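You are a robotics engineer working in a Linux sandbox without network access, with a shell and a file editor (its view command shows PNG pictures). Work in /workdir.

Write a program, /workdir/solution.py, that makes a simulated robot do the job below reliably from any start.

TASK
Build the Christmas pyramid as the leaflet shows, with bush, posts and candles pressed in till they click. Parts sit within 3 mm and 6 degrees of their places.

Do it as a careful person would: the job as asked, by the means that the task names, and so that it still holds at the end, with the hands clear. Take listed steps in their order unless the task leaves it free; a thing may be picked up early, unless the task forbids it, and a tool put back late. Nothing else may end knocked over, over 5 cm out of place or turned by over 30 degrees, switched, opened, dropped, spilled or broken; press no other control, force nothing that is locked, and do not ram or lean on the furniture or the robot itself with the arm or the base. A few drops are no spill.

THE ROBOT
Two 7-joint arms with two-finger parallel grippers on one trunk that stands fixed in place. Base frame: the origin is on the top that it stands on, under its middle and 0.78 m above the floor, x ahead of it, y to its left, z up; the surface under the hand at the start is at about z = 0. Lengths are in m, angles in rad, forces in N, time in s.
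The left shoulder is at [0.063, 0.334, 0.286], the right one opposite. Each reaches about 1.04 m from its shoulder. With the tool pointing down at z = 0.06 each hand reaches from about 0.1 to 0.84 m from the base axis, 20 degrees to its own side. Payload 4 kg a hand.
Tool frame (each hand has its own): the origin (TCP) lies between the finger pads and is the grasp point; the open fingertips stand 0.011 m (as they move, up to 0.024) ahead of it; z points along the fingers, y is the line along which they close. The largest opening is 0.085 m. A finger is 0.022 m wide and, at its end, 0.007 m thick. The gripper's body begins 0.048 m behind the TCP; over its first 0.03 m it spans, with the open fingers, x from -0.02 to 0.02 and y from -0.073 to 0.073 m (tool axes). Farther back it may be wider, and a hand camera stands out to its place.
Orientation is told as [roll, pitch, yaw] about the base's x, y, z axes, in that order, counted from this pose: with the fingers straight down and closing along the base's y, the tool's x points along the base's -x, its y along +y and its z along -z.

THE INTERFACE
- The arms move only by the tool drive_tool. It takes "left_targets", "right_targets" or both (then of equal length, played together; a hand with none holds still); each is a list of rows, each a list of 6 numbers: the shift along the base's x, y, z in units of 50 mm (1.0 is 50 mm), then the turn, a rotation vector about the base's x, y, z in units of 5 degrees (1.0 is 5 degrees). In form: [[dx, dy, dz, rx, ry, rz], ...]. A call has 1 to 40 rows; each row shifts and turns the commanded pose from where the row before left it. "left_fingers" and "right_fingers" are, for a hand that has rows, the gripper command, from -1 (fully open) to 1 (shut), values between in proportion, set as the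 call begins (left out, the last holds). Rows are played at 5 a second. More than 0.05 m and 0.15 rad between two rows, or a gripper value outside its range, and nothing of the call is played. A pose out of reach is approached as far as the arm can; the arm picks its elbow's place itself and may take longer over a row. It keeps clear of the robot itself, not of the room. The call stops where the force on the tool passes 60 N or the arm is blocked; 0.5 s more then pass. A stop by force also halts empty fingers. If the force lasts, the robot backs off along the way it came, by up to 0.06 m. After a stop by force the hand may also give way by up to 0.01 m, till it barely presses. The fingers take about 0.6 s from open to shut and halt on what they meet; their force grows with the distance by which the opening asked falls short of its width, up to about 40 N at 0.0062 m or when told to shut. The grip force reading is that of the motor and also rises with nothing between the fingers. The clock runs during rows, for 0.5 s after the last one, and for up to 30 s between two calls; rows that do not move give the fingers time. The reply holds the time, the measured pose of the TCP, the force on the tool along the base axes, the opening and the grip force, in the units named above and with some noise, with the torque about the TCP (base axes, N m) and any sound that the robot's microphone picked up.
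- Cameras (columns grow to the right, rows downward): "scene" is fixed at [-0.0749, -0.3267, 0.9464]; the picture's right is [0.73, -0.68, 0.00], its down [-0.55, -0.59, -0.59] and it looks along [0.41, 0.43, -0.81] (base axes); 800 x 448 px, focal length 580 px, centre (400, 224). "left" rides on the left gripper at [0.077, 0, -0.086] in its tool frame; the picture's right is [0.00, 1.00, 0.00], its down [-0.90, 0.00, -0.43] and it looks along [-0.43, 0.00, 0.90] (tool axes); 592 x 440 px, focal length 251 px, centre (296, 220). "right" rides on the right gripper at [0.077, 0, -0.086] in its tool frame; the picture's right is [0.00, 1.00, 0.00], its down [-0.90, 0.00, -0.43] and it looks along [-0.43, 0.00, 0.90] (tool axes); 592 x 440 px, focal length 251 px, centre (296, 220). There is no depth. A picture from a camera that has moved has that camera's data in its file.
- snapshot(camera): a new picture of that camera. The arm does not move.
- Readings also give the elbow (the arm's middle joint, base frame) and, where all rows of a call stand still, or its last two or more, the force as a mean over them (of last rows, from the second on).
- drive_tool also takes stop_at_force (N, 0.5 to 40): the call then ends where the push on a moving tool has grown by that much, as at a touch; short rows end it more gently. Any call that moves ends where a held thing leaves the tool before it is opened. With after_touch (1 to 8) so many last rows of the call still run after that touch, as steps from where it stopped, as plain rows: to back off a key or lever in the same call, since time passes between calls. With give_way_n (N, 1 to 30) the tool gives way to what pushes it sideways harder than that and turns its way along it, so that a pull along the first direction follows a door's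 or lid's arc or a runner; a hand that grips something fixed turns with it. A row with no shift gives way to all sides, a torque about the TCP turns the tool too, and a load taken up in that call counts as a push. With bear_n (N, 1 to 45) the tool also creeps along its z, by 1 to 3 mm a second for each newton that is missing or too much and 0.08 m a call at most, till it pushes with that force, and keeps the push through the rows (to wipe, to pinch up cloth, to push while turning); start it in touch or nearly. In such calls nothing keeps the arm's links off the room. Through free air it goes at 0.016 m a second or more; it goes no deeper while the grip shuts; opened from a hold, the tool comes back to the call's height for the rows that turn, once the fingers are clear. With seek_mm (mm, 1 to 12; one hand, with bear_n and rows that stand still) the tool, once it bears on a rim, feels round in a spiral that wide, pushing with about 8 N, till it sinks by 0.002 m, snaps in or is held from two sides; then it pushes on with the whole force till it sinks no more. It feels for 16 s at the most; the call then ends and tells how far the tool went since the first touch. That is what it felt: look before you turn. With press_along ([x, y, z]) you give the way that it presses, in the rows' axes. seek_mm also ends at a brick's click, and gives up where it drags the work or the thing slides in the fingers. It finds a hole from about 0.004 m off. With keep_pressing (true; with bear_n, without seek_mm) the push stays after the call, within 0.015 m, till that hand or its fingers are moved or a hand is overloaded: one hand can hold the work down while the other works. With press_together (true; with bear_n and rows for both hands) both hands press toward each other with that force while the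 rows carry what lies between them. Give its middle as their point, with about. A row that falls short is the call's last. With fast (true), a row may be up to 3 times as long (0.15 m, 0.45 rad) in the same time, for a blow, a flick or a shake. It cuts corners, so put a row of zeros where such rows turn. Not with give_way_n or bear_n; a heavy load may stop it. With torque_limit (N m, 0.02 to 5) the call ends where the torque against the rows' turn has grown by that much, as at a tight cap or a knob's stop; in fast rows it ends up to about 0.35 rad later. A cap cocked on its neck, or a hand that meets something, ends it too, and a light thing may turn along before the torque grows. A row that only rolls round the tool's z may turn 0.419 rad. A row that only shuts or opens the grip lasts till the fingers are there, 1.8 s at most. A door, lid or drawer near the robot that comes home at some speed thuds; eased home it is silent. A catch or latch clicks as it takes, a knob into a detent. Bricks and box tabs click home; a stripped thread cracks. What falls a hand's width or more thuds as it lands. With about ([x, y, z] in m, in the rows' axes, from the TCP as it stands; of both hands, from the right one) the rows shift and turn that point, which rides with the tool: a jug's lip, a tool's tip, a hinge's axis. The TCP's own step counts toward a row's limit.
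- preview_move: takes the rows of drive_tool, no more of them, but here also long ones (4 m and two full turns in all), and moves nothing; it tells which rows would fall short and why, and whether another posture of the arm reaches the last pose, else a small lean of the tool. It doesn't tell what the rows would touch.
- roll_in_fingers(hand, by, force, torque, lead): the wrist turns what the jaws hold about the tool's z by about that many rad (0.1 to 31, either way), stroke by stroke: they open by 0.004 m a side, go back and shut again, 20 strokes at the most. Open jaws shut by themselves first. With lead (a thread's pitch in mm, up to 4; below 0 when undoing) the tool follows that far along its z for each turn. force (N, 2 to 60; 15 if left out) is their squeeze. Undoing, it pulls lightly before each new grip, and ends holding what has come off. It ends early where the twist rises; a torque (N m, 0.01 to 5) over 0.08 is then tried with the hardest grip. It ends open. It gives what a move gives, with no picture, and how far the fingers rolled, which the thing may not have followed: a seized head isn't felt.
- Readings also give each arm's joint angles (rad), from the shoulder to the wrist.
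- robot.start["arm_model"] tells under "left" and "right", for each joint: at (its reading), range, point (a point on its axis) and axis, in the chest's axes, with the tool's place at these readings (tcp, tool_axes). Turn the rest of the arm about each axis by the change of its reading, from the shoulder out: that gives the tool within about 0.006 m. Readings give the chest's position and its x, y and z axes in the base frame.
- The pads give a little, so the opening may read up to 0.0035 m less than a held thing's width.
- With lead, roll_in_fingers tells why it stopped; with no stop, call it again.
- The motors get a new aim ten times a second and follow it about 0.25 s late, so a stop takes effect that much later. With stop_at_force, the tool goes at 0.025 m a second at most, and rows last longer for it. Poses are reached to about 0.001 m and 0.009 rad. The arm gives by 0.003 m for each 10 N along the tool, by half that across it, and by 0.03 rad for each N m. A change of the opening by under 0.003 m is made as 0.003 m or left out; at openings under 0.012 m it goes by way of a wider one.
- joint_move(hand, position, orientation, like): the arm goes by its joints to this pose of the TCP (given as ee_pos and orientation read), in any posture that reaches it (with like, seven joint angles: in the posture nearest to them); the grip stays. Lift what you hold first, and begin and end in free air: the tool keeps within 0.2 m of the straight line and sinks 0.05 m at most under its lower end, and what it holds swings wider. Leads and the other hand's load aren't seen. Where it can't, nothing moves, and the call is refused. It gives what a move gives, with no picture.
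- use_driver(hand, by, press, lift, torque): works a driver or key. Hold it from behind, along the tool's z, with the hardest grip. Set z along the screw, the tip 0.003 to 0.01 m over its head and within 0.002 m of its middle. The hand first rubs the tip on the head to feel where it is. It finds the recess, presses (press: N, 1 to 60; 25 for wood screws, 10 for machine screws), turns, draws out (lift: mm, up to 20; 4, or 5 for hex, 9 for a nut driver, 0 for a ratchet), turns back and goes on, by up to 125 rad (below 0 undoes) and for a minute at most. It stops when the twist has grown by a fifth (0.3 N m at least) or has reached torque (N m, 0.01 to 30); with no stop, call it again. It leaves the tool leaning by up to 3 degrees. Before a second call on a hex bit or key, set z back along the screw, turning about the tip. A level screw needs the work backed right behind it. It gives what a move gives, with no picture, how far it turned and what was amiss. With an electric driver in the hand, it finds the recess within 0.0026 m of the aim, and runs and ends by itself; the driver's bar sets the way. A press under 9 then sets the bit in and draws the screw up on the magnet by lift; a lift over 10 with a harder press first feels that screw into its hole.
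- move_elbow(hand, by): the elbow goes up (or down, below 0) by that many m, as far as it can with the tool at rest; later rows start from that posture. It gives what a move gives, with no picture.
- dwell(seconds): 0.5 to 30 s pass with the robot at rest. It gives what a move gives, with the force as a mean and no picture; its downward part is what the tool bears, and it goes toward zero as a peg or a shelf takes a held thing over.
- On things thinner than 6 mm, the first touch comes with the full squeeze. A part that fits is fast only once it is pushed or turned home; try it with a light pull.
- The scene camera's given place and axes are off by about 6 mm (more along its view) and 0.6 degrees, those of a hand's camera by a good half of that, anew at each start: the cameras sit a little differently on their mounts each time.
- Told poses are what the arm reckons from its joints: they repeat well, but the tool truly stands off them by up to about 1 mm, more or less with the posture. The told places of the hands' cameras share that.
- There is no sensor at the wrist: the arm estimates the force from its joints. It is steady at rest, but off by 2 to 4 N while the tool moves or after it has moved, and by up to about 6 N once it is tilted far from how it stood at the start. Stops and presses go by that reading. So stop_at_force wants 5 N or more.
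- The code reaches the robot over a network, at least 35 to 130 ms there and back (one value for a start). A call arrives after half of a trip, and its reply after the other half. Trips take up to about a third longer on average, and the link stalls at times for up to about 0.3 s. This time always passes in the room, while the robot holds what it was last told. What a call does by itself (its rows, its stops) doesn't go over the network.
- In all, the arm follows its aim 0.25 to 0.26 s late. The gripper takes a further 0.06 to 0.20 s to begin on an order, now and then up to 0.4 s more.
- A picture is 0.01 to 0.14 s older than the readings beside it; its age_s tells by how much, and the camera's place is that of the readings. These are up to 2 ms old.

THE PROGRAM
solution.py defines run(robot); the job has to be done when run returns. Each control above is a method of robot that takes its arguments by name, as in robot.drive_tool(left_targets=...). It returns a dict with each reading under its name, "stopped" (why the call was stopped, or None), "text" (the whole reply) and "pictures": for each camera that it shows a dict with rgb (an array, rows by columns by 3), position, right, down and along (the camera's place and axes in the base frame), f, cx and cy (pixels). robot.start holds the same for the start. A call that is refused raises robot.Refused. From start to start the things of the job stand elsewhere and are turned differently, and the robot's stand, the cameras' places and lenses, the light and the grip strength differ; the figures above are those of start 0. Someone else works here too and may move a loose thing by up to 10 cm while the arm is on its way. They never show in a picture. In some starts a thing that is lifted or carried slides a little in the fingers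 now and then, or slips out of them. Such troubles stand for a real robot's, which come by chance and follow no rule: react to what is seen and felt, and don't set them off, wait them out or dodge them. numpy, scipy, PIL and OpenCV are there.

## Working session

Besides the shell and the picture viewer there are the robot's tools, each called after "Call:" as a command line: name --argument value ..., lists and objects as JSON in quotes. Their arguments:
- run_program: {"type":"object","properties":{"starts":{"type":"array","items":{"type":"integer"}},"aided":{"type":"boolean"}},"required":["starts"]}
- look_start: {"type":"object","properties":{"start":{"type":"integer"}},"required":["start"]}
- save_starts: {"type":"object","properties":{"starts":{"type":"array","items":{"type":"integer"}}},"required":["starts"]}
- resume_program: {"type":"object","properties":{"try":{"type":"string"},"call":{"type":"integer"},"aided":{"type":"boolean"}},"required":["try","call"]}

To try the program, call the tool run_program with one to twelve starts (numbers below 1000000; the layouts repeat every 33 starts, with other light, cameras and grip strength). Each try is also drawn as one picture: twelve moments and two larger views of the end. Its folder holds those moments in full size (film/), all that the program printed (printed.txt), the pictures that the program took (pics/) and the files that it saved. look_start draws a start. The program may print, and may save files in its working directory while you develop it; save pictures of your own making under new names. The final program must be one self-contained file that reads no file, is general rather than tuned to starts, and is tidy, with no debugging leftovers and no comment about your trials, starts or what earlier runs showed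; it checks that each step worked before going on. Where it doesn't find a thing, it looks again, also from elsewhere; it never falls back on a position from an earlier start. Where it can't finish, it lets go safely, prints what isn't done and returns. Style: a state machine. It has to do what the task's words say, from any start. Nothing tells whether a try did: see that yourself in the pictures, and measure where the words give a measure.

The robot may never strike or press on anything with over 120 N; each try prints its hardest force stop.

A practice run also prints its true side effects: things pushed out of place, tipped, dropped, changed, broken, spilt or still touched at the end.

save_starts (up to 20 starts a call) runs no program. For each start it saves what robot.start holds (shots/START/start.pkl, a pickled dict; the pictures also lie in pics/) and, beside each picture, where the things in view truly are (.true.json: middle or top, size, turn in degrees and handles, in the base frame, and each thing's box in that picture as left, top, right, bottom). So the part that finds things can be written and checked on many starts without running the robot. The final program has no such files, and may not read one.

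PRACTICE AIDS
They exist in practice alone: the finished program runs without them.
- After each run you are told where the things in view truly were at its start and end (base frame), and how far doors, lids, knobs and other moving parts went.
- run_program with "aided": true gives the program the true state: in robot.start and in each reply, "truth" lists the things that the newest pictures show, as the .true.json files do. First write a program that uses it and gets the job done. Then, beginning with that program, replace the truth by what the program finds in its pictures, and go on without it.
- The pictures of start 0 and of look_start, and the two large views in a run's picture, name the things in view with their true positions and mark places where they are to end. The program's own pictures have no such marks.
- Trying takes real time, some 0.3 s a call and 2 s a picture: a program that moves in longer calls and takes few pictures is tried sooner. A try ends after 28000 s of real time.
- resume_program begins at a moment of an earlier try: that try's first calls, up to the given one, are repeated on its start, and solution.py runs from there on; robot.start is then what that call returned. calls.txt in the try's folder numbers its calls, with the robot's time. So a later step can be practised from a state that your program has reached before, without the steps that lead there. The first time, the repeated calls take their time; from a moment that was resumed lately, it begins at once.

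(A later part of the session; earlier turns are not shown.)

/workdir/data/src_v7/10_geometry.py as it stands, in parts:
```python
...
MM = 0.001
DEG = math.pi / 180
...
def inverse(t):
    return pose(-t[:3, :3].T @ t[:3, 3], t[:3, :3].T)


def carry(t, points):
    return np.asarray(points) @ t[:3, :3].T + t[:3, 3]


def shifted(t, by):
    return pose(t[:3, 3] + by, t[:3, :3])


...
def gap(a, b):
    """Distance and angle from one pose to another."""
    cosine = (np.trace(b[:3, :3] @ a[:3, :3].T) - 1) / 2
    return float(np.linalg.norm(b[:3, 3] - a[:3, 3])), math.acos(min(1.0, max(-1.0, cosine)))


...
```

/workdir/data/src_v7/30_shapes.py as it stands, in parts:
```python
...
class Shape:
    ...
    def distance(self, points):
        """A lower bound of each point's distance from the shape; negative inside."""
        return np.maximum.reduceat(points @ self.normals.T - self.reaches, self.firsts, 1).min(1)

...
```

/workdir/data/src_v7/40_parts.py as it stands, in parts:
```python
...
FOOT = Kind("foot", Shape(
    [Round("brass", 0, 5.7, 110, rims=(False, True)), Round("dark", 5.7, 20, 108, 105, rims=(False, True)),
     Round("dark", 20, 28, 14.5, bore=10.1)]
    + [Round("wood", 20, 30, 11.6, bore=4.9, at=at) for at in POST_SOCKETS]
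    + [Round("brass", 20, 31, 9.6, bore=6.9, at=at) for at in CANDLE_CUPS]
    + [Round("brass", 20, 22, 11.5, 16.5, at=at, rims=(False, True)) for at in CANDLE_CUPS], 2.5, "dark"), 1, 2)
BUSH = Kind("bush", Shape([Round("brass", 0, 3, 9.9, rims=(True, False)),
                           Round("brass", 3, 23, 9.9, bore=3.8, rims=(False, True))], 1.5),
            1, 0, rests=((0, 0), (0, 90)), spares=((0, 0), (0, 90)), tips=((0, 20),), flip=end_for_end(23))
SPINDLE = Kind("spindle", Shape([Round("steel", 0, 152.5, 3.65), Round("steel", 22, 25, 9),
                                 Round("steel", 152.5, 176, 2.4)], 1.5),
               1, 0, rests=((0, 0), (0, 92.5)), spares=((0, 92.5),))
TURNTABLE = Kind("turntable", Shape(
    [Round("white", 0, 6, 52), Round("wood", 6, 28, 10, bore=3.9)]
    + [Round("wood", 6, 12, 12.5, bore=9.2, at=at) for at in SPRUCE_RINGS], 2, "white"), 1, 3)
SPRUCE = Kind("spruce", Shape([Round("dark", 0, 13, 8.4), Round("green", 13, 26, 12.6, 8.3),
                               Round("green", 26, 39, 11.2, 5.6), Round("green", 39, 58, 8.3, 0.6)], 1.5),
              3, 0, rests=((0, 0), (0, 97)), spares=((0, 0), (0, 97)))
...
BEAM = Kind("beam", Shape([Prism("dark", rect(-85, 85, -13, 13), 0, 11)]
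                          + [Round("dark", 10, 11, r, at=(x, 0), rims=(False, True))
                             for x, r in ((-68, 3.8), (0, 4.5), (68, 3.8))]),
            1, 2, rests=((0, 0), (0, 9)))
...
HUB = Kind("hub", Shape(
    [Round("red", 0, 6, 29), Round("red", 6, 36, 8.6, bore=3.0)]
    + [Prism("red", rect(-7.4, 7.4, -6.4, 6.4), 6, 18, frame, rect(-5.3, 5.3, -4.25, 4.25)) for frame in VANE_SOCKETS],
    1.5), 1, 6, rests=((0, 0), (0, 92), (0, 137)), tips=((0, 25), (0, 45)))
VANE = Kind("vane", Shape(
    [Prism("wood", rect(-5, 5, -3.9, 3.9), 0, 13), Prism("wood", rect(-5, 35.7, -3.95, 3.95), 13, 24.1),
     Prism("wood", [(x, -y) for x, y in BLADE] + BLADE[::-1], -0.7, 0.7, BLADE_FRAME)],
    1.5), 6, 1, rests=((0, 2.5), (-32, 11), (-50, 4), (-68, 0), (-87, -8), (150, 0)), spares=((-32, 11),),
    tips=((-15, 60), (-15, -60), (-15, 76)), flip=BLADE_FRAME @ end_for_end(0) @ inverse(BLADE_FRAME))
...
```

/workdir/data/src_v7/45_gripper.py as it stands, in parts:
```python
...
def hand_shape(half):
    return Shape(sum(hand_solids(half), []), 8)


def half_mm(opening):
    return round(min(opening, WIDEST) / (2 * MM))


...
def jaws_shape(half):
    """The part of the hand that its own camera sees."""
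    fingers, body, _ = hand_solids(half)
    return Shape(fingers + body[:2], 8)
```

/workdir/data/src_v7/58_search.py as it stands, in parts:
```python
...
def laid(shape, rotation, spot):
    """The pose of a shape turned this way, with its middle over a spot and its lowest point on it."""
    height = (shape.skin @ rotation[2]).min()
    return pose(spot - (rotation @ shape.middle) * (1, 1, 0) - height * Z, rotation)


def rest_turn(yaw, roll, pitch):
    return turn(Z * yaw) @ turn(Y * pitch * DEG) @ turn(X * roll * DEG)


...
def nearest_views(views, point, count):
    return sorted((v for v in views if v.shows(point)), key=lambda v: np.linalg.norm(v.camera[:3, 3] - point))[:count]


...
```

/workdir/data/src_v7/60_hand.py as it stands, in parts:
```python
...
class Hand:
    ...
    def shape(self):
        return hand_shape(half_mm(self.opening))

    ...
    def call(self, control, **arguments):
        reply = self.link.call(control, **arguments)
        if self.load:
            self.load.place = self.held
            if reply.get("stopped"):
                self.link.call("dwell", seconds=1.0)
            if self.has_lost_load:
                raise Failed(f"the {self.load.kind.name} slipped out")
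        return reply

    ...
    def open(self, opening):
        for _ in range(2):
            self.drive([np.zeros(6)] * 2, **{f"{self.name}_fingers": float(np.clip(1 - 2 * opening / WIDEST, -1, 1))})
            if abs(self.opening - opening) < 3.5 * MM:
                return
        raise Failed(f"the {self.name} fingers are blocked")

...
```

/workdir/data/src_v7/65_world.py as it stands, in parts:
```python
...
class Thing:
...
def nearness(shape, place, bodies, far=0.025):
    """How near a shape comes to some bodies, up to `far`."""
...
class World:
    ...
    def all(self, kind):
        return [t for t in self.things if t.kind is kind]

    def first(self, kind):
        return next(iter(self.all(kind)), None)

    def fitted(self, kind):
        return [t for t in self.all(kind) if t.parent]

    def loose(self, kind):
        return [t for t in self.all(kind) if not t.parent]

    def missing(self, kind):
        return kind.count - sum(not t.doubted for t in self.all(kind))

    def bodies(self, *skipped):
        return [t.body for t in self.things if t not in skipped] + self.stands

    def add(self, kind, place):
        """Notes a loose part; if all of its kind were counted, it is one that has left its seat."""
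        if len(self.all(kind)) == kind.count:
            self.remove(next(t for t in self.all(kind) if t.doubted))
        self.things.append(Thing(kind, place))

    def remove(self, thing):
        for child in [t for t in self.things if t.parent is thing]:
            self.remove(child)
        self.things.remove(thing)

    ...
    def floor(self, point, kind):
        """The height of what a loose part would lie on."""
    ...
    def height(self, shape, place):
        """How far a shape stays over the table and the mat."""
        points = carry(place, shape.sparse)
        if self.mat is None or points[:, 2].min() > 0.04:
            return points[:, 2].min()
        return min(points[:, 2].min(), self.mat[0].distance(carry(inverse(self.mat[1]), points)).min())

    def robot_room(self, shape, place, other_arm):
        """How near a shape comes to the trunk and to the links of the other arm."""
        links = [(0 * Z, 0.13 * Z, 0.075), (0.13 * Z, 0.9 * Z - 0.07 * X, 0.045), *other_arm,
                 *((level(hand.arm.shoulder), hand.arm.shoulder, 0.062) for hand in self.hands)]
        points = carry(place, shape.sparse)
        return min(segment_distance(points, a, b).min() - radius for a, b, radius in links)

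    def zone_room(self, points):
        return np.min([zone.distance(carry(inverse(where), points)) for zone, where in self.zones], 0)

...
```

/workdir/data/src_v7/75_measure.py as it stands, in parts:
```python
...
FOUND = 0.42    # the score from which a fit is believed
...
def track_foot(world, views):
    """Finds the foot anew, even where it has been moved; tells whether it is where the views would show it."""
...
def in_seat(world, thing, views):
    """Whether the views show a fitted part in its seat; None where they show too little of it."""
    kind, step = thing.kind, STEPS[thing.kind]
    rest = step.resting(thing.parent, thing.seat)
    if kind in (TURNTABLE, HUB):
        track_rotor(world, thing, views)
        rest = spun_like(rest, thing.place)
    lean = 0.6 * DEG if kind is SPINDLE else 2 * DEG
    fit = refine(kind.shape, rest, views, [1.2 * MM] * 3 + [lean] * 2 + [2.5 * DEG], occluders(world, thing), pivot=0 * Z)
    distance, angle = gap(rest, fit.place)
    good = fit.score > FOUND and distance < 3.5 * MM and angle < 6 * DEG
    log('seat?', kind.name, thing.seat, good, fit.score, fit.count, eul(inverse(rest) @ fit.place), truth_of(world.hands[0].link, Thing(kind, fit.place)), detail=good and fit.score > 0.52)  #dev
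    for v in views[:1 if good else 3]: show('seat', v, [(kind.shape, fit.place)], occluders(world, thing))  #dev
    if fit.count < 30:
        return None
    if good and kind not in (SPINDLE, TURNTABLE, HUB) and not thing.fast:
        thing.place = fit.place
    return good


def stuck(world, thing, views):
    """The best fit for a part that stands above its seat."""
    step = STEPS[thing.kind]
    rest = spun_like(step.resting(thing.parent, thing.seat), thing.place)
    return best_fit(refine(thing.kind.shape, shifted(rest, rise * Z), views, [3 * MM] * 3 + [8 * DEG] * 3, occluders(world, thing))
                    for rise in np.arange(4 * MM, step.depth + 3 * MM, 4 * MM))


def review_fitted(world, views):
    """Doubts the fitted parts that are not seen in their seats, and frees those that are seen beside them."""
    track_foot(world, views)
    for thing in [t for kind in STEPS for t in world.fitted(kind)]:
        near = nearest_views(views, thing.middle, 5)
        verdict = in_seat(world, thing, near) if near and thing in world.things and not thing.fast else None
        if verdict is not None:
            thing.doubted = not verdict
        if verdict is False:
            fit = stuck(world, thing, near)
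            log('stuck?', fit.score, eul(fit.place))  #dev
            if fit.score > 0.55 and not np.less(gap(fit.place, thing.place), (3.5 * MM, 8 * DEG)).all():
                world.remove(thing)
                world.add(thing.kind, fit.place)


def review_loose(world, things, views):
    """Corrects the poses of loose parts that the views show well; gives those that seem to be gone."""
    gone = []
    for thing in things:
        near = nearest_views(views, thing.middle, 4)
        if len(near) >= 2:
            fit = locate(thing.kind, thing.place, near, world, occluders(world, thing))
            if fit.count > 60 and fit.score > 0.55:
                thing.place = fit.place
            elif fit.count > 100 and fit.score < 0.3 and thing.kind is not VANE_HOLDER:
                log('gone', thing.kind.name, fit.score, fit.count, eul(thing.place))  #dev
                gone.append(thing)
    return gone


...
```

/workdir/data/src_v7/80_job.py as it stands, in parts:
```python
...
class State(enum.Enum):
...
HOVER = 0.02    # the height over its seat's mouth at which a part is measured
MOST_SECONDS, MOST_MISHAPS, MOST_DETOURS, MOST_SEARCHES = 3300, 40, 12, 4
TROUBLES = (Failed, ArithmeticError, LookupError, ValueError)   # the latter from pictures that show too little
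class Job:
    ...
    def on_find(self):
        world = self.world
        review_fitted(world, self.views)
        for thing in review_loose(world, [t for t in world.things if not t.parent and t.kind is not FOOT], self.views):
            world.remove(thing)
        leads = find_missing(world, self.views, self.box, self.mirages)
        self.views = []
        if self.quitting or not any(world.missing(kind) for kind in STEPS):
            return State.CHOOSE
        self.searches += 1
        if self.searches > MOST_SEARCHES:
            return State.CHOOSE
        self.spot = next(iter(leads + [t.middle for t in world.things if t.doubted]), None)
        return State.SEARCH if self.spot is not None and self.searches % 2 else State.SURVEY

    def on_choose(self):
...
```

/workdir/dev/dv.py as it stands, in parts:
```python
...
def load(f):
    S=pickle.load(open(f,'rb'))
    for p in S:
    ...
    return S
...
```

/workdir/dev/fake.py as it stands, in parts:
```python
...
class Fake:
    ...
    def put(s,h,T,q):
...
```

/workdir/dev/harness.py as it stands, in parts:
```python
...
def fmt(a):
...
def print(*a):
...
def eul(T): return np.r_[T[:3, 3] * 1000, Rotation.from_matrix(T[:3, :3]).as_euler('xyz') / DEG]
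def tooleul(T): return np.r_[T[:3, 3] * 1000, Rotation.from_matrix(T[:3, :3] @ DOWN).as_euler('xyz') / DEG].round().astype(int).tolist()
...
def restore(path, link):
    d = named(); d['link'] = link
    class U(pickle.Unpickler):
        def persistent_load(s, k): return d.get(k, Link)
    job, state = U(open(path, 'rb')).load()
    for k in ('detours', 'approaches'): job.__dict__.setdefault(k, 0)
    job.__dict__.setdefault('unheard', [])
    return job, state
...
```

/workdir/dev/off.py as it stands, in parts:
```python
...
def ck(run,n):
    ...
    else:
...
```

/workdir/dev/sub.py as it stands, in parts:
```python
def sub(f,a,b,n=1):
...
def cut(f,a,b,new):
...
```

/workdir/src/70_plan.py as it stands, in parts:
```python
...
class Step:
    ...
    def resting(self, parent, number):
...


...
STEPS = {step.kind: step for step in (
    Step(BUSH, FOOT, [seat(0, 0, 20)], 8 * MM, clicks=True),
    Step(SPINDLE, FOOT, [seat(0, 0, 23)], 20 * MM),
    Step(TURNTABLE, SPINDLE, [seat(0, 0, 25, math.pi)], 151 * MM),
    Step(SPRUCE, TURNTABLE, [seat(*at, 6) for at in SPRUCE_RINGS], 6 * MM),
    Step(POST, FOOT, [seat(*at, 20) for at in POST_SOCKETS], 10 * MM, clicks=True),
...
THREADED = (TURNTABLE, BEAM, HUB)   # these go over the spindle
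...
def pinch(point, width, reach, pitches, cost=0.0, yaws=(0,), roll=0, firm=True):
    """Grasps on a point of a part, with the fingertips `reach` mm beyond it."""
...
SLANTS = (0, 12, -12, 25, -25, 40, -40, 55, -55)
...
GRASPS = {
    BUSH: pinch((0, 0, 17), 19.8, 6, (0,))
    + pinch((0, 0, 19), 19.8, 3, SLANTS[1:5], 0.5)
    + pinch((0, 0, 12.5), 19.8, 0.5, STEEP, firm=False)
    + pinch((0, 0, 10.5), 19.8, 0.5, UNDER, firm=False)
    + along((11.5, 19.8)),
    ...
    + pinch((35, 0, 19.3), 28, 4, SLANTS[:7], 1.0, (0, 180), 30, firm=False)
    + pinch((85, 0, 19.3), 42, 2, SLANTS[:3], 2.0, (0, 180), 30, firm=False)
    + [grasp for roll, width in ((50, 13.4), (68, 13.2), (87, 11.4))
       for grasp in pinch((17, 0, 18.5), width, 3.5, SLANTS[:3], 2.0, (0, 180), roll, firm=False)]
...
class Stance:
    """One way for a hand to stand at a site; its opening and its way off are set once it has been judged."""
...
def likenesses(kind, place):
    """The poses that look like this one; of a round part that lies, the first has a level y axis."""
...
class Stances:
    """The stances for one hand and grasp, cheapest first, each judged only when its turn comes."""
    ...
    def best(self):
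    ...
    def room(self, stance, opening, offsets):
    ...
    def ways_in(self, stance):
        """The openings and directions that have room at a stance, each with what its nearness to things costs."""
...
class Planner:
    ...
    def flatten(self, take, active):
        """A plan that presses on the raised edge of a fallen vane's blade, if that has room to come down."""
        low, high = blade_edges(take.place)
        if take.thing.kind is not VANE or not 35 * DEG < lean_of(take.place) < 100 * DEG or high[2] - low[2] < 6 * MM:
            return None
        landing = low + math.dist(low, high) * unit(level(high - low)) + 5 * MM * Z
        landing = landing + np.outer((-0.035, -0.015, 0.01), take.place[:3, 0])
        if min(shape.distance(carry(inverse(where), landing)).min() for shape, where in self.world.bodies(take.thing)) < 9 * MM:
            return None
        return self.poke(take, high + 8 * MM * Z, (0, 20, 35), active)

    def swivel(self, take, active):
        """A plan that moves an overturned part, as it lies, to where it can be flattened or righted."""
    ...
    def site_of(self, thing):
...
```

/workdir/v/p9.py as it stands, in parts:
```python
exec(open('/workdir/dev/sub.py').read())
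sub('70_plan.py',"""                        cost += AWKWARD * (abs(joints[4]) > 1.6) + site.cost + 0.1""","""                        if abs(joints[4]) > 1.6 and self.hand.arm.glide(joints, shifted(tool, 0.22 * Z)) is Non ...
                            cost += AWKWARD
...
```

View /workdir/v/a.jpg

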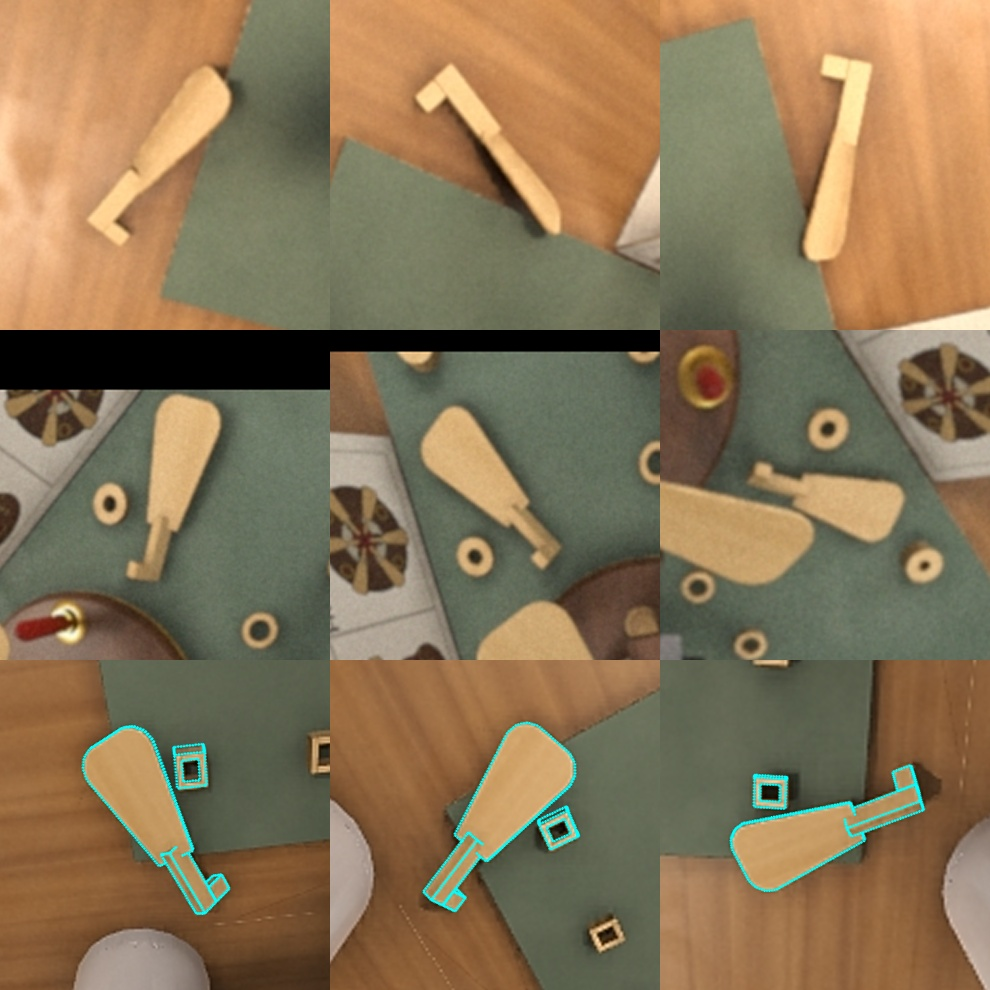

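```bash
cd /workdir && sed -n '/^BLADE/,$p' src/40_parts.py | cut -c1-170; cat src/45_gripper.py | sed -n 3,55p | cut -c1-170; cat > v/t26.py <<'E'
exec(open('/workdir/dev/off.py').read())
import collections
def why(job,t):
    w,P=job.world,job.planner; site=P.site_of(t); C=collections.Counter(); ok=[]
    for h in job.hands:
        for g in GRASPS[t.kind]:
            S=Stances(P,h,g,[site])
            for place in likenesses(t.kind,t.place):
                tool=place@g.tool
                if tool[2,2]>=-.35: continue
                if w.height(jaws_shape(half_mm(g.width)),tool)<=1.2*MM: C[h.name,'table']+=1; continue
                if -h.side*tool[1,3]>=.22: C[h.name,'across']+=1; continue
                q,c=h.arm.best(tool)
                if c>=8: C[h.name,'ik']+=1; continue
                st=Stance(c,site,place,tool); sh=hand_shape(half_mm(g.width))
                if not S.room(st,g.width,[0*Z,.012*Z,site.rise*Z,(site.rise+.03)*Z]):
                    z=w.zone_room(carry(tool,sh.sparse)).min(); r=w.robot_room(sh,tool,h.other.parked_links)
                    C[h.name,'zone' if z<.0015 else 'robot' if r<0 else 'things']+=1; continue
                if not list(S.ways_in(st)): C[h.name,'ways']+=1; continue
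                ok.append((h.name[0],*tooleul(g.tool),round(c,1)))
    builtins.print(dict(C),ok)
if __name__=='__main__':
  for a in sys.argv[1:]:
    run,n=a.split(':'); job,st=ck(run,int(n))
    if st.name=='FIND': job.on_find()
    for t in job.world.loose(VANE): builtins.print(run,fmt(eul(t.place))); why(job,t)
E
python3 v/t26.py 023_start70:696 023_start79:859 2>&1 | grep -v "^seat\|^found\|^foot\|^hub\|^turnt"
```

```text
BLADE_FRAME = pose((0, 0, 19.3 * MM), turn(X * 30 * DEG))
BLADE = [(29.8, 11.2), (88, 21.2), (93.7, 19.7), (98, 15.7), (100, 10.5)]


def end_for_end(length):
    return pose(length * MM * Z, turn(X * math.pi))


@dataclass(eq=False)
class Kind:
    name: str
    shape: Shape
    count: int
    folds: int                  # turns about z that look alike; 0 for a round thing
    rests: tuple = ((0, 0),)    # roll and pitch in degrees at which it can lie on a level top
    spares: tuple = ((0, 0),)   # those at which it is set down to be gripped anew
    tips: tuple = ()            # those from which it falls the right way up
    flip: np.ndarray = None     # the half turn after which it looks much the same

    def turns(self, round_steps=24):
        count = self.folds or round_steps
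        return [pose(rotation=turn(Z * k * 2 * math.pi / count)) for k in range(count)]


FOOT = Kind("foot", Shape(
    [Round("brass", 0, 5.7, 110, rims=(False, True)), Round("dark", 5.7, 20, 108, 105, rims=(False, True)),
     Round("dark", 20, 28, 14.5, bore=10.1)]
    + [Round("wood", 20, 30, 11.6, bore=4.9, at=at) for at in POST_SOCKETS]
    + [Round("brass", 20, 31, 9.6, bore=6.9, at=at) for at in CANDLE_CUPS]
    + [Round("brass", 20, 22, 11.5, 16.5, at=at, rims=(False, True)) for at in CANDLE_CUPS], 2.5, "dark"), 1, 2)
BUSH = Kind("bush", Shape([Round("brass", 0, 3, 9.9, rims=(True, False)),
                           Round("brass", 3, 23, 9.9, bore=3.8, rims=(False, True))], 1.5),
            1, 0, rests=((0, 0), (0, 90)), spares=((0, 0), (0, 90)), tips=((0, 20),), flip=end_for_end(23))
SPINDLE = Kind("spindle", Shape([Round("steel", 0, 152.5, 3.65), Round("steel", 22, 25, 9),
                                 Round("steel", 152.5, 176, 2.4)], 1.5),
               1, 0, rests=((0, 0), (0, 92.5)), spares=((0, 92.5),))
TURNTABLE = Kind("turntable", Shape(
    [Round("white", 0, 6, 52), Round("wood", 6, 28, 10, bore=3.9)]
    + [Round("wood", 6, 12, 12.5, bore=9.2, at=at) for at in SPRUCE_RINGS], 2, "white"), 1, 3)
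SPRUCE = Kind("spruce", Shape([Round("dark", 0, 13, 8.4), Round("green", 13, 26, 12.6, 8.3),
                               Round("green", 26, 39, 11.2, 5.6), Round("green", 39, 58, 8.3, 0.6)], 1.5),
              3, 0, rests=((0, 0), (0, 97)), spares=((0, 0), (0, 97)))
POST = Kind("post", Shape(
    [Round("wood", 0, 10, 4.6), Round("wood", 10, 12.8, 8.35, rims=(True, False)), Round("red", 12.8, 16.3, 8.6)]
    + turned("wood", [(16.3, 8.35), (23.5, 6.5), (31, 8.2), (50, 7.4), (92, 7.4), (111.5, 8.1), (117, 6.5), (124.9, 8.35)])
    + [Round("red", 124.9, 128.4, 8.6), Round("wood", 128.4, 131.6, 8.35, rims=(False, True)),
       Round("wood", 131.6, 147, 3.2)]),
    2, 0, rests=((0, 0), (0, 90)), spares=((0, 90),), flip=end_for_end(141.2))
BEAM = Kind("beam", Shape([Prism("dark", rect(-85, 85, -13, 13), 0, 11)]
                          + [Round("dark", 10, 11, r, at=(x, 0), rims=(False, True))
                             for x, r in ((-68, 3.8), (0, 4.5), (68, 3.8))]),
            1, 2, rests=((0, 0), (0, 9)))
CANDLE = Kind("candle", Shape([Round("red", 0, 62.5, 6.8, rims=(True, False)),
                               Round("red", 62.5, 70, 6.8, 2, rims=(False, False))], 1.5),
              4, 0, rests=((0, 0), (0, 90)), spares=((0, 0), (0, 90)), flip=end_for_end(68))
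HUB = Kind("hub", Shape(
    [Round("red", 0, 6, 29), Round("red", 6, 36, 8.6, bore=3.0)]
    + [Prism("red", rect(-7.4, 7.4, -6.4, 6.4), 6, 18, frame, rect(-5.3, 5.3, -4.25, 4.25)) for frame in VANE_SOCKETS],
    1.5), 1, 6, rests=((0, 0), (0, 92), (0, 137)), tips=((0, 25), (0, 45)))
VANE = Kind("vane", Shape(
    [Prism("wood", rect(-5, 5, -3.9, 3.9), 0, 13), Prism("wood", rect(-5, 35.7, -3.95, 3.95), 13, 24.1),
     Prism("wood", [(x, -y) for x, y in BLADE] + BLADE[::-1], -0.7, 0.7, BLADE_FRAME)],
    1.5), 6, 1, rests=((0, 2.5), (-32, 11), (-50, 4), (-68, 0), (-87, -8), (150, 0)), spares=((-32, 11),),
    tips=((-15, 60), (-15, -60), (-15, 76)), flip=BLADE_FRAME @ end_for_end(0) @ inverse(BLADE_FRAME))
VANE_HOLDER = Kind("vane holder", Shape([Prism("wood", rect(-8.2, 8.2, -7.4, 7.4), 0, 12, None, rect(-5.2, 5.2, -4.2, 4.2))],
                                        1.5), 6, 2)
STANDS = {kind: Shape([Round("wood", 0, height, radius)])
          for kind, height, radius in ((SPINDLE, 16, 12), (POST, 9, 12), (CANDLE, 7, 11.6))}


@functools.cache
def stood(kind):
    """A slim part together with the stand that it comes in."""
    return Kind(kind.name, Shape(kind.shape.solids + STANDS[kind].solids, 2, kind.shape.main_paint), kind.count, 0)

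LENS = pose((0.0768, 0.0, -0.0858), np.array([[0, -0.9026, -0.4305], [1, 0, 0], [0, -0.4305, 0.9026]]))
WIDEST = 0.085
SIDEWAYS = pose(rotation=np.array([Y, Z, X]).T)


def fingertip(opening):
    """How far the fingertips stand ahead of the TCP."""
    return math.sqrt(0.0565 ** 2 - (opening / 2 - 0.005) ** 2) - 0.0322


def bar(a, b, radius):
    """The outline of a link between two pivots."""
    along = unit(np.subtract(b, a)) * radius
    side = np.array([-along[1], along[0]])
    corners = [(-1, -0.5), (-0.5, -1), (0.5, -1), (1, -0.5), (1, 0.5), (0.5, 1), (-0.5, 1), (-1, 0.5)]
    return [(b if u > 0 else a) + u * along + v * side for u, v in corners]


@functools.cache
def hand_solids(half):
    """The fingers, the body and the camera, with the pads `half` mm from the middle."""
    tip = fingertip(2 * half * MM) / MM
    bend = math.acos((half - 5) / 56.5) - math.acos(37.5 / 56.5) - 0.13
    crank = (30.6 + 31.8 * math.cos(bend), -83.1 + 31.8 * math.sin(bend))
    outer, inner = (half + 25.7, tip - 51), (half + 7.8, tip - 44.6)
    fingers = []
    for frame in (SIDEWAYS, pose(rotation=turn(Z * math.pi)) @ SIDEWAYS):
        fingers += [Prism("pad", rect(half, half + 7.5, tip - 38, tip), -11, 11, frame),
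                    Prism("pad", [(half + 7, tip - 48), outer, (half + 12, tip - 24), (half + 7, tip - 18)], -8, 8, frame),
                    Prism("pad", bar(crank, outer, 7), -13.5, 13.5, frame),
                    Prism("pad", bar((12.7, -76.6), inner, 6), -19.5, 19.5, frame)]
    body = [Prism("pad", rect(-20, 20, -38, 38), -80, -62), Prism("pad", rect(-31, 31, -40, 40), -100, -78),
            Round("pad", -145, -100, 40), Round("pad", -240, -145, 44), Round("pad", -350, -240, 60)]
    camera = [Prism("pad", rect(-22, 22, -16, 16), -27, 3, LENS), Prism("pad", rect(30, 70, -10, 10), -125, -100),
              Prism("pad", rect(-58, -25, -20, 20), -118, -74), Prism("pad", rect(25, 75, -49, 49), -168, -133)]
    return fingers, body, camera


@functools.cache
def hand_shape(half):
    return Shape(sum(hand_solids(half), []), 8)


def half_mm(opening):
    return round(min(opening, WIDEST) / (2 * MM))


@functools.cache
def jaws_shape(half):
    """The part of the hand that its own camera sees."""
    fingers, body, _ = hand_solids(half)
    return Shape(fingers + body[:2], 8)
023_start70 [134.4 270.8 6.3 -42.7 6.3 23.5]
{('left', 'ik'): 28, ('left', 'robot'): 4, ('left', 'ways'): 4, ('left', 'table'): 26, ('right', 'across'): 36, ('right', 'table'): 26} []
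flip? vane 4 -76.62 -47.32
023_start79 [424.4 -0.3 32.4 149.9 -2.1 -54.7]
{('left', 'ik'): 6, ('left', 'things'): 8, ('right', 'zone'): 6, ('right', 'things'): 8} []
```

```bash
cd /workdir; grep -n "^FOUND\|MAT_TOP =" src/*.py; cat > v/t27.py <<'E'
# in_seat scores, present vs absent
exec(open('/workdir/dev/off.py').read())
import collections
R=collections.defaultdict(list)
def log(*a,detail=False):
    if a[0]=='seat?': R[TAG,a[1]].append((a[4],a[5],np.linalg.norm(a[6][:3]),np.linalg.norm(a[6][3:])))
def show(*a,**k): pass
for run in sys.argv[1:]:
    for l in open(f'/workdir/runs/{run}/log.txt'):
        if '-- FIND' not in l: continue
        job,st=ck(run,int(l.split('/')[0])); w=job.world
        if not w.fitted(BUSH) or not job.views: continue
        V=job.views; track_foot(w,V)
        for kind in (SPINDLE,TURNTABLE,SPRUCE,BEAM,HUB,VANE):
            for t in w.fitted(kind):
                if t.doubted: continue
                near=nearest_views(V,t.middle,5); TAG='present'
                if near: in_seat(w,t,near)
            par=w.first(STEPS[kind].parent)
            if par and (par.parent or par.kind is FOOT):
                for n in range(kind.count):
                    if n in [t.seat for t in w.fitted(kind)]: continue
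                    t=Thing(kind,STEPS[kind].resting(par,n),par,n); w.things.append(t); near=nearest_views(V,t.middle,5); TAG='absent'
                    if near: in_seat(w,t,near)
                    w.things.remove(t)
pickle.dump(dict(R),open('/workdir/v/seat_%s.pkl'%sys.argv[1],'wb'))
E
(timeout 560 python3 v/t27.py $(ls runs | grep ^023) > v/d1.txt 2>&1 &); timeout 560 python3 v/t27.py $(ls runs | grep ^022) > v/d2.txt 2>&1; sleep 30; tail -n3 v/d1.txt v/d2.txt; python3 - <<'E'
import pickle,glob,numpy as np,collections
np.set_printoptions(precision=2,suppress=True,linewidth=200)
R=collections.defaultdict(list)
for f in glob.glob('/workdir/v/seat_*.pkl'):
    for k,v in pickle.load(open(f,'rb')).items(): R[k]+=v
for k in sorted(R,key=lambda k:k[::-1]):
    a=np.array(R[k]); a=a[a[:,1]>=30]
    if len(a): print(k,len(a),'score',np.percentile(a[:,0],[0,5,50,95,100]),'dist',np.percentile(a[:,2],[50,95,100]),'ang',np.percentile(a[:,3],[50,95,100]))
E
```

```text
src/40_parts.py:4:MAT_TOP = 9 * MM
src/75_measure.py:5:FOUND = 0.42    # the score from which a fit is believed
==> v/d1.txt <==

==> v/d2.txt <==
('absent', 'beam') 9 score [0.07 0.07 0.17 0.49 0.61] dist [0.72 1.27 1.33] ang [1.65 2.37 2.42]
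('present', 'beam') 39 score [0.41 0.44 0.67 0.72 0.73] dist [1.06 1.67 1.99] ang [0.57 1.36 1.93]
('absent', 'hub') 4 score [0.08 0.09 0.15 0.22 0.23] dist [1.21 2.13 2.15] ang [1.96 2.47 2.53]
('present', 'hub') 33 score [0.44 0.48 0.53 0.62 0.63] dist [1.79 2.45 2.65] ang [0.89 2.43 3.29]
('absent', 'spindle') 1 score [0.12 0.12 0.12 0.12 0.12] dist [2.16 2.16 2.16] ang [1.07 1.07 1.07]
('present', 'spindle') 28 score [0.42 0.48 0.67 0.81 0.85] dist [0.3  1.39 1.5 ] ang [0.2  0.65 1.18]
('absent', 'spruce') 2 score [0.21 0.21 0.23 0.25 0.26] dist [1.87 2.32 2.37] ang [1.03 1.14 1.15]
('present', 'spruce') 127 score [0.04 0.42 0.54 0.72 0.8 ] dist [0.88 1.88 3.45] ang [1.12 4.7  6.44]
('absent', 'turntable') 5 score [0.06 0.06 0.15 0.15 0.15] dist [0.37 1.2  1.23] ang [2.34 2.73 2.75]
('present', 'turntable') 47 score [0.17 0.43 0.67 0.75 0.77] dist [0.56 1.19 1.53] ang [0.62 1.74 1.84]
('absent', 'vane') 20 score [0.04 0.08 0.13 0.39 0.57] dist [1.56 3.41 3.42] ang [2.26 3.48 5.32]
('present', 'vane') 177 score [0.25 0.56 0.75 0.82 0.91] dist [1.3  1.92 3.68] ang [1.29 2.7  3.82]
```

```bash
cd /workdir && grep -n "doubted" src/*.py | cut -c1-175; cat > dev/mc.py <<'E'
# python3 dev/mc.py KIND scatter|drop seed n : dead ends of the planner for a part lying at random
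exec(open('/workdir/dev/off.py').read())
def log(*a,**k): pass
K={k.name:k for k in STEPS}
def stage(run,kind):
    "the last CHOOSE checkpoint at which this kind is next"
    L=open(f'/workdir/runs/{run}/log.txt').read().split('\n'); n=None
    for i,l in enumerate(L):
        if '-- CHOOSE' in l: c=l.split('/')[0]
        if f' PLAN {kind.name} ' in l and 'seat None' not in l: n=c
    return ck(run,int(n))[0]
def sample(job,kind,mode,rng):
    w=job.world; t=w.loose(kind)[-1]; fy=w.first(FOOT).place[1,3]
    if kind is VANE:
        for o in w.loose(kind)[:-1]: w.things.remove(o)
    while True:
        if mode=='scatter': p=np.array([rng.uniform(.17,.53),fy+rng.uniform(.27,.47),0]); att=[(-32,11),(-32,11),(-32,11),(-50,4),(-87,-8),(94,-8)]
        else: p=np.array([rng.uniform(.15,.52),fy+rng.uniform(-.3,.35),0]); att=[(-32,11),(-32,11),(150,0),(150,0),(-87,-8),(94,-8)] if kind is VANE else kind.rests
        a=att[rng.integers(len(att))]; T=laid(kind.shape,rest_turn(rng.uniform(0,7),*a),p+.03*Z)
        for _ in range(4): T=shifted(T,-w.height(kind.shape,T)*Z*.999)
        if math.dist(p[:2],w.first(FOOT).place[:2,3])<.1: T=laid(kind.shape,T[:3,:3],p+.03*Z)
        if nearness(kind.shape,T,w.bodies(t))>.0004 and w.zone_room(carry(T,kind.shape.sparse)).min()>.002 and w.robot_room(kind.shape,T,[])>.01: t.place=T; return t,a
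def settle(w,t,a):
    p=t.place; m=carry(p,t.kind.shape.middle); T=laid(t.kind.shape,rest_turn(math.atan2(p[1,0],p[0,0]),*a),np.r_[m[:2],.03])
    for _ in range(4): T=shifted(T,-w.height(t.kind.shape,T)*Z*.999)
    t.place=T
def chain(job,t):
    w,P=job.world,job.planner; seq=[]; P.failures=[]
    for _ in range(6):
        job.searches=0; job.plan=None
        st=job.on_choose()
        if st is not State.APPROACH: return seq+['DEAD']
        p=job.plan; o=p.take.site.thing
        if p.put.site.seat is not None: return seq+['fit']
        if not p.grasp.width and getattr(p,'shove',None) is not None: seq.append('drag'); o.place=shifted(o.place,p.shove); o.place=shifted(o.place,-w.height(*o.body)*Z)
        elif not p.grasp.width: seq.append('flat'); settle(w,o,(-32,11) if o.place[2,1]<0 else (150,0))
        else:
            seq.append('move' if o is t else 'clear'); o.place=p.put.place
            if not p.put.site.steady: seq[-1]='tip'; settle(w,o,o.kind.spares[0] if o.kind.spares else (0,0))
    return seq+['LOOP']
print=lambda *a:None
if __name__=='__main__':
    kind,mode,seed,n=K[sys.argv[1]],sys.argv[2],int(sys.argv[3]),int(sys.argv[4]); only=list(map(int,sys.argv[5:]))
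    runs=['023_start82','023_start77','023_start68','023_start75','022_start41','022_start57']
    for i in only or range(seed,seed+n):
        job=stage(runs[i%len(runs)],kind); t,a=sample(job,kind,mode,np.random.default_rng(i)); e=eul(t.place).round().astype(int).tolist(); t0=time.process_time()
        builtins.print(i,e,'fy %.2f'%job.world.first(FOOT).place[1,3],' '.join(chain(job,t)),'%.0fs'%(time.process_time()-t0),flush=True)
E
(timeout 570 python3 dev/mc.py vane scatter 0 150 > v/mc1.txt 2>&1 &); timeout 570 python3 dev/mc.py vane drop 0 150 > v/mc2.txt 2>&1; for f in v/mc1.txt v/mc2.txt; do echo $f; sed 's/.*fy [^ ]* //; s/ [0-9]*s$//' $f | sort | uniq -c | sort -rn; done
```

```text
src/65_world.py:12:    doubted: bool = False       # fitted, but not seen in its seat
src/65_world.py:72:        return kind.count - sum(not t.doubted for t in self.all(kind))
src/65_world.py:80:            self.remove(next(t for t in self.all(kind) if t.doubted))
src/75_measure.py:88:    riders = [t for t in world.things if t.parent is rotor and not t.doubted]
src/75_measure.py:133:            thing.doubted = not verdict
src/75_measure.py:170:            wanted, doubted = world.missing(kind), [t for t in world.all(kind) if t.doubted]
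src/75_measure.py:173:            others = world.bodies(*doubted)
src/75_measure.py:177:                    and not any(overlap(kind.shape, fit.place, *t.body) for t in doubted)]
src/75_measure.py:179:                if fit.score > FOUND + 0.08 * bool(doubted):
src/80_job.py:284:        self.spot = next(iter(leads + [t.middle for t in world.things if t.doubted]), None)
src/80_job.py:463:        part.doubted, self.spot = True, part.middle
src/80_job.py:482:            if part.doubted or proud > 3 * MM:
src/80_job.py:486:        part.place, part.fast, part.doubted = rest, True, False
src/80_job.py:516:                self.part.doubted = True
src/80_job.py:549:        faults += [f"{t.kind.name} (not seen in its seat)" for t in self.world.things if t.doubted]
v/mc1.txt
     81 fit
     26 flat fit
     12 move fit
     12 flat tip fit
      8 flat move tip fit
      3 flat move fit
      3 DEAD
      2 flat tip move fit
      2 flat move tip move fit
      1 move flat fit
v/mc2.txt
     27 fit
     20 move tip fit
     19 DEAD
     16 tip fit
     16 flat fit
     13 move fit
      6 move tip move fit
      6 flat move tip fit
      6 flat move fit
      5 move flat fit
      5 flat tip fit
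      5 flat move tip move fit
      4 tip move fit
      2 flat tip move fit
```

```bash
cd /workdir && grep DEAD v/mc1.txt v/mc2.txt | cut -d: -f2; cat > v/p10.py <<'E'
exec(open('/workdir/dev/sub.py').read())
sub('65_world.py',"    doubted: bool = False       # fitted, but not seen in its seat\n","""    doubts: int = 0             # how often in a row it was looked for in its seat and not seen

    @property
    def doubted(self):
        return self.doubts >= SURE
""")
sub('65_world.py',"@dataclass(eq=False)\nclass Thing:","SURE = 2    # after so many doubts a fitted part counts as missing\n\n\n@dataclass(eq=False)\nclass Thing:")
sub('75_measure.py',"    good = fit.score > FOUND and distance","    good = fit.score > 0.36 and distance")
cut('75_measure.py',"def review_fitted(","def review_loose(",'''def pinned(world, thing):
    """Whether a part cannot have left its seat, as it has clicked or another is threaded on over it."""
    stack = (SPINDLE, *THREADED)
    over = stack[stack.index(thing.kind) + 1:] if thing.kind in stack else ()
    return thing.fast or any(not t.doubts for kind in over for t in world.fitted(kind))


def review_fitted(world, views):
    """Doubts the fitted parts that are not seen in their seats, and frees those that are seen above them."""
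    track_foot(world, views)
    for thing in [t for kind in STEPS for t in world.fitted(kind)]:
        near = nearest_views(views, thing.middle, 5)
        verdict = in_seat(world, thing, near) if near and thing in world.things and not thing.fast else None
        if verdict is None:
            continue
        thing.doubts = 0 if verdict or pinned(world, thing) else thing.doubts + 1
        if thing.doubted:
            fit = stuck(world, thing, near)
            log('stuck?', fit.score, eul(fit.place))  #dev
            if fit.score > 0.55 and not np.less(gap(fit.place, thing.place), (3.5 * MM, 8 * DEG)).all():
                world.remove(thing)
                world.add(thing.kind, fit.place)


''')
sub('80_job.py',"""        if self.quitting or not any(world.missing(kind) for kind in STEPS):
""","""        suspects = [t.middle for t in world.things if t.doubts]
        if self.quitting or not (suspects or any(world.missing(kind) for kind in STEPS)):
""")
sub('80_job.py',"iter(leads + [t.middle for t in world.things if t.doubted])","iter(leads + suspects)")
sub('80_job.py',"part.doubted, self.spot = True, part.middle","part.doubts, self.spot = SURE, part.middle")
sub('80_job.py',"part.place, part.fast, part.doubted = rest, True, False","part.place, part.fast, part.doubts = rest, True, 0")
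sub('80_job.py',"self.part.doubted = True","self.part.doubts = SURE")
sub('80_job.py',"3300, 40, 12, 4","3300, 40, 12, 6")
sub('70_plan.py',"""        if min(shape.distance(carry(inverse(where), landing)).min() for shape, where in self.world.bodies(take.thing)) < 9 * MM:
            return None
""","""        if min(shape.distance(carry(inverse(where), landing)).min() for shape, where in self.world.bodies(take.thing)) < 9 * MM:
            return None
        if max(self.world.floor(point, VANE) for point in landing) > low[2] + 5 * MM:
            return None
""")
sub('70_plan.py',"""    + pinch((85, 0, 19.3), 42, 2, SLANTS[:3], 2.0, (0, 180), 30, firm=False)
""","""    + pinch((85, 0, 19.3), 42, 2, SLANTS, 2.0, (0, 180), 30, firm=False)
    + [grasp for x, width in ((35, 28), (60, 36), (85, 42))
       for grasp in pinch((x, 0, 19.3), width, 3, [180 + slant for slant in SLANTS], -3, (0, 180), 30, firm=False)]
""")
E
python3 v/p10.py; sed -i "s/    job.__dict__.setdefault('unheard', \[\])/    job.__dict__.setdefault('unheard', [])\n    for t in job.world.things: t.__dict__.setdefault('doubts', 2 * t.__dict__.pop('doubted', 0))/" dev/harness.py; ./build.sh dev; python3 dev/mc.py vane scatter 0 0 $(grep DEAD v/mc1.txt | cut -d' ' -f1) &  python3 dev/mc.py vane drop 0 0 $(grep DEAD v/mc2.txt | cut -d' ' -f1) > v/d1.txt; wait; cat v/d1.txt
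```

```text
6 [397, 423, 16, 94, -8, 150] fy 0.12 DEAD 0s
130 [383, 407, 14, -87, -8, 163] fy 0.12 DEAD 0s
148 [416, 547, 16, 94, -8, -91] fy 0.12 DEAD 0s
4 [347, 106, 37, 94, -8, -38] fy 0.12 DEAD 0s
7 [374, 206, 32, 150, 0, 90] fy -0.03 DEAD 1s
32 [234, -50, 32, 150, 0, 130] fy -0.08 DEAD 1s
37 [231, -71, 34, -32, 11, 33] fy -0.03 DEAD 10s
44 [150, -229, 32, 150, 0, 29] fy -0.08 DEAD 1s
45 [327, -4, 53, 150, 0, -34] fy -0.08 DEAD 1s
51 [373, -119, 34, -32, 11, 5] fy -0.08 DEAD 100s
54 [268, 190, 32, 150, 0, -128] fy 0.12 DEAD 1s
60 [223, -178, 16, 94, -8, 37] fy 0.12 DEAD 0s
66 [282, 157, 53, 150, 0, -42] fy 0.12 DEAD 1s
74 [497, 5, 16, 94, -8, -92] fy -0.08 DEAD 1s
93 [350, -361, 32, 150, 0, 30] fy -0.08 DEAD 0s
97 [355, -68, 53, 150, 0, 32] fy -0.03 DEAD 2s
129 [245, -242, 14, -87, -8, -2] fy -0.08 DEAD 1s
130 [367, -128, 14, -87, -8, 163] fy 0.12 DEAD 1s
133 [334, -145, 32, 150, 0, -30] fy -0.03 DEAD 2s
137 [360, -42, 53, 150, 0, -132] fy -0.08 DEAD 2s
146 [368, -324, 16, 94, -8, 16] fy -0.08 DEAD 0s
147 [396, -222, 32, 150, 0, 40] fy -0.08 DEAD 9s
2669 solution.py
6 [397, 423, 16, 94, -8, 150] fy 0.12 DEAD 0s
130 [383, 407, 14, -87, -8, 163] fy 0.12 DEAD 1s
148 [416, 547, 16, 94, -8, -91] fy 0.12 DEAD 0s
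4 [347, 106, 37, 94, -8, -38] fy 0.12 DEAD 2s
7 [374, 206, 32, 150, 0, 90] fy -0.03 move tip fit 2s
32 [234, -50, 32, 150, 0, 130] fy -0.08 move tip fit 3s
37 [231, -71, 34, -32, 11, 33] fy -0.03 DEAD 12s
44 [150, -229, 32, 150, 0, 29] fy -0.08 move tip fit 2s
45 [327, -4, 53, 150, 0, -34] fy -0.08 DEAD 5s
51 [373, -119, 34, -32, 11, 5] fy -0.08 DEAD 106s
54 [268, 190, 32, 150, 0, -128] fy 0.12 DEAD 2s
60 [223, -178, 16, 94, -8, 37] fy 0.12 DEAD 0s
66 [282, 157, 53, 150, 0, -42] fy 0.12 DEAD 4s
74 [497, 5, 16, 94, -8, -92] fy -0.08 DEAD 1s
93 [350, -361, 32, 150, 0, 30] fy -0.08 move tip fit 1s
97 [355, -68, 53, 150, 0, 32] fy -0.03 DEAD 5s
129 [245, -242, 14, -87, -8, -2] fy -0.08 DEAD 1s
130 [367, -128, 14, -87, -8, 163] fy 0.12 DEAD 1s
133 [334, -145, 32, 150, 0, -30] fy -0.03 move tip fit 2s
137 [360, -42, 53, 150, 0, -132] fy -0.08 DEAD 5s
146 [368, -324, 16, 94, -8, 16] fy -0.08 DEAD 0s
147 [396, -222, 32, 150, 0, 40] fy -0.08 DEAD 12s
```

```bash
cd /workdir && for r in runs/02[23]_*; do n=$(grep -c "FAILED.*slipped out" $r/log.txt); [ $n -gt 0 ] && { echo "${r#runs/}: $(grep -A40 'FAILED.*slipped out' $r/log.txt | grep -E 'FAILED.*slipped|found [a-z]* \(0\.[4-9]' | grep -v holder | sed 's/^[0-9]*\/[0-9]* //; s/FAILED //; s/ slipped out//; s/found [a-z]* (\([0-9.]*\)[^)]*) ((\([^)]*\)).*/[\1: \2]/' | tr '\n' ' ' | cut -c1-330)"; }; done; for r in runs/023_*; do echo "${r#runs/023_start}: $(grep FAILED $r/log.txt | grep -v slipped | cut -d' ' -f3- | sort | uniq -c | tr -s ' ' | tr '\n' ';' | cut -c1-220)"; done
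```

```text
022_start39: ALIGN the turntable [0.86: 516 -422 6 8 -3 111] SET_DOWN the vane [0.81: 303 260 10 -30 3 155] 
022_start44: SET_DOWN the bush [0.49: 457 160 9 0 0 26] [0.72: 141 11 10 5 0 58] [0.79: 357 294 10 2 3 -1] 
023_start69: ALIGN the turntable [0.81: 429 -250 9 0 0 3] GRASP the turntable [0.80: 429 -250 9 0 0 3] 
023_start71: GRASP the bush [0.75: 230 283 9 0 0 0] 
023_start76: ALIGN the bush [0.45: 342 136 36 88 82 -63] ALIGN the turntable [0.73: 250 -117 8 0 0 106] ALIGN the vane [0.80: 371 321 9 -31 9 16] 
023_start79: GRASP the turntable [0.78: 206 -18 9 0 0 38] SET_DOWN the vane [0.71: 423 0 31 150 -3 -55] 
66: 
68:  1 APPROACH the vane is not where it was;
69: 
70: 
71:  3 ALIGN the left hand has no clear way; 1 APPROACH the bush is not where it was; 1 APPROACH the spruce is not where it was; 1 GRASP the fingers missed the bush;
73: 
75: 
76:  1 APPROACH the bush is not where it was; 1 APPROACH the spindle is not where it was;
77:  1 ALIGN the vane's seat is not seen; 1 APPROACH the beam is not where it was; 1 APPROACH the vane is not where it was; 1 GRASP the fingers missed the beam;
79:  4 ALIGN the foot is not seen; 1 APPROACH the beam is not where it was; 1 GRASP the left hand ended 8 mm and 0 degrees short;
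82: 
95:  1 APPROACH the vane is not where it was; 1 INSERT the bush does not go in;
```

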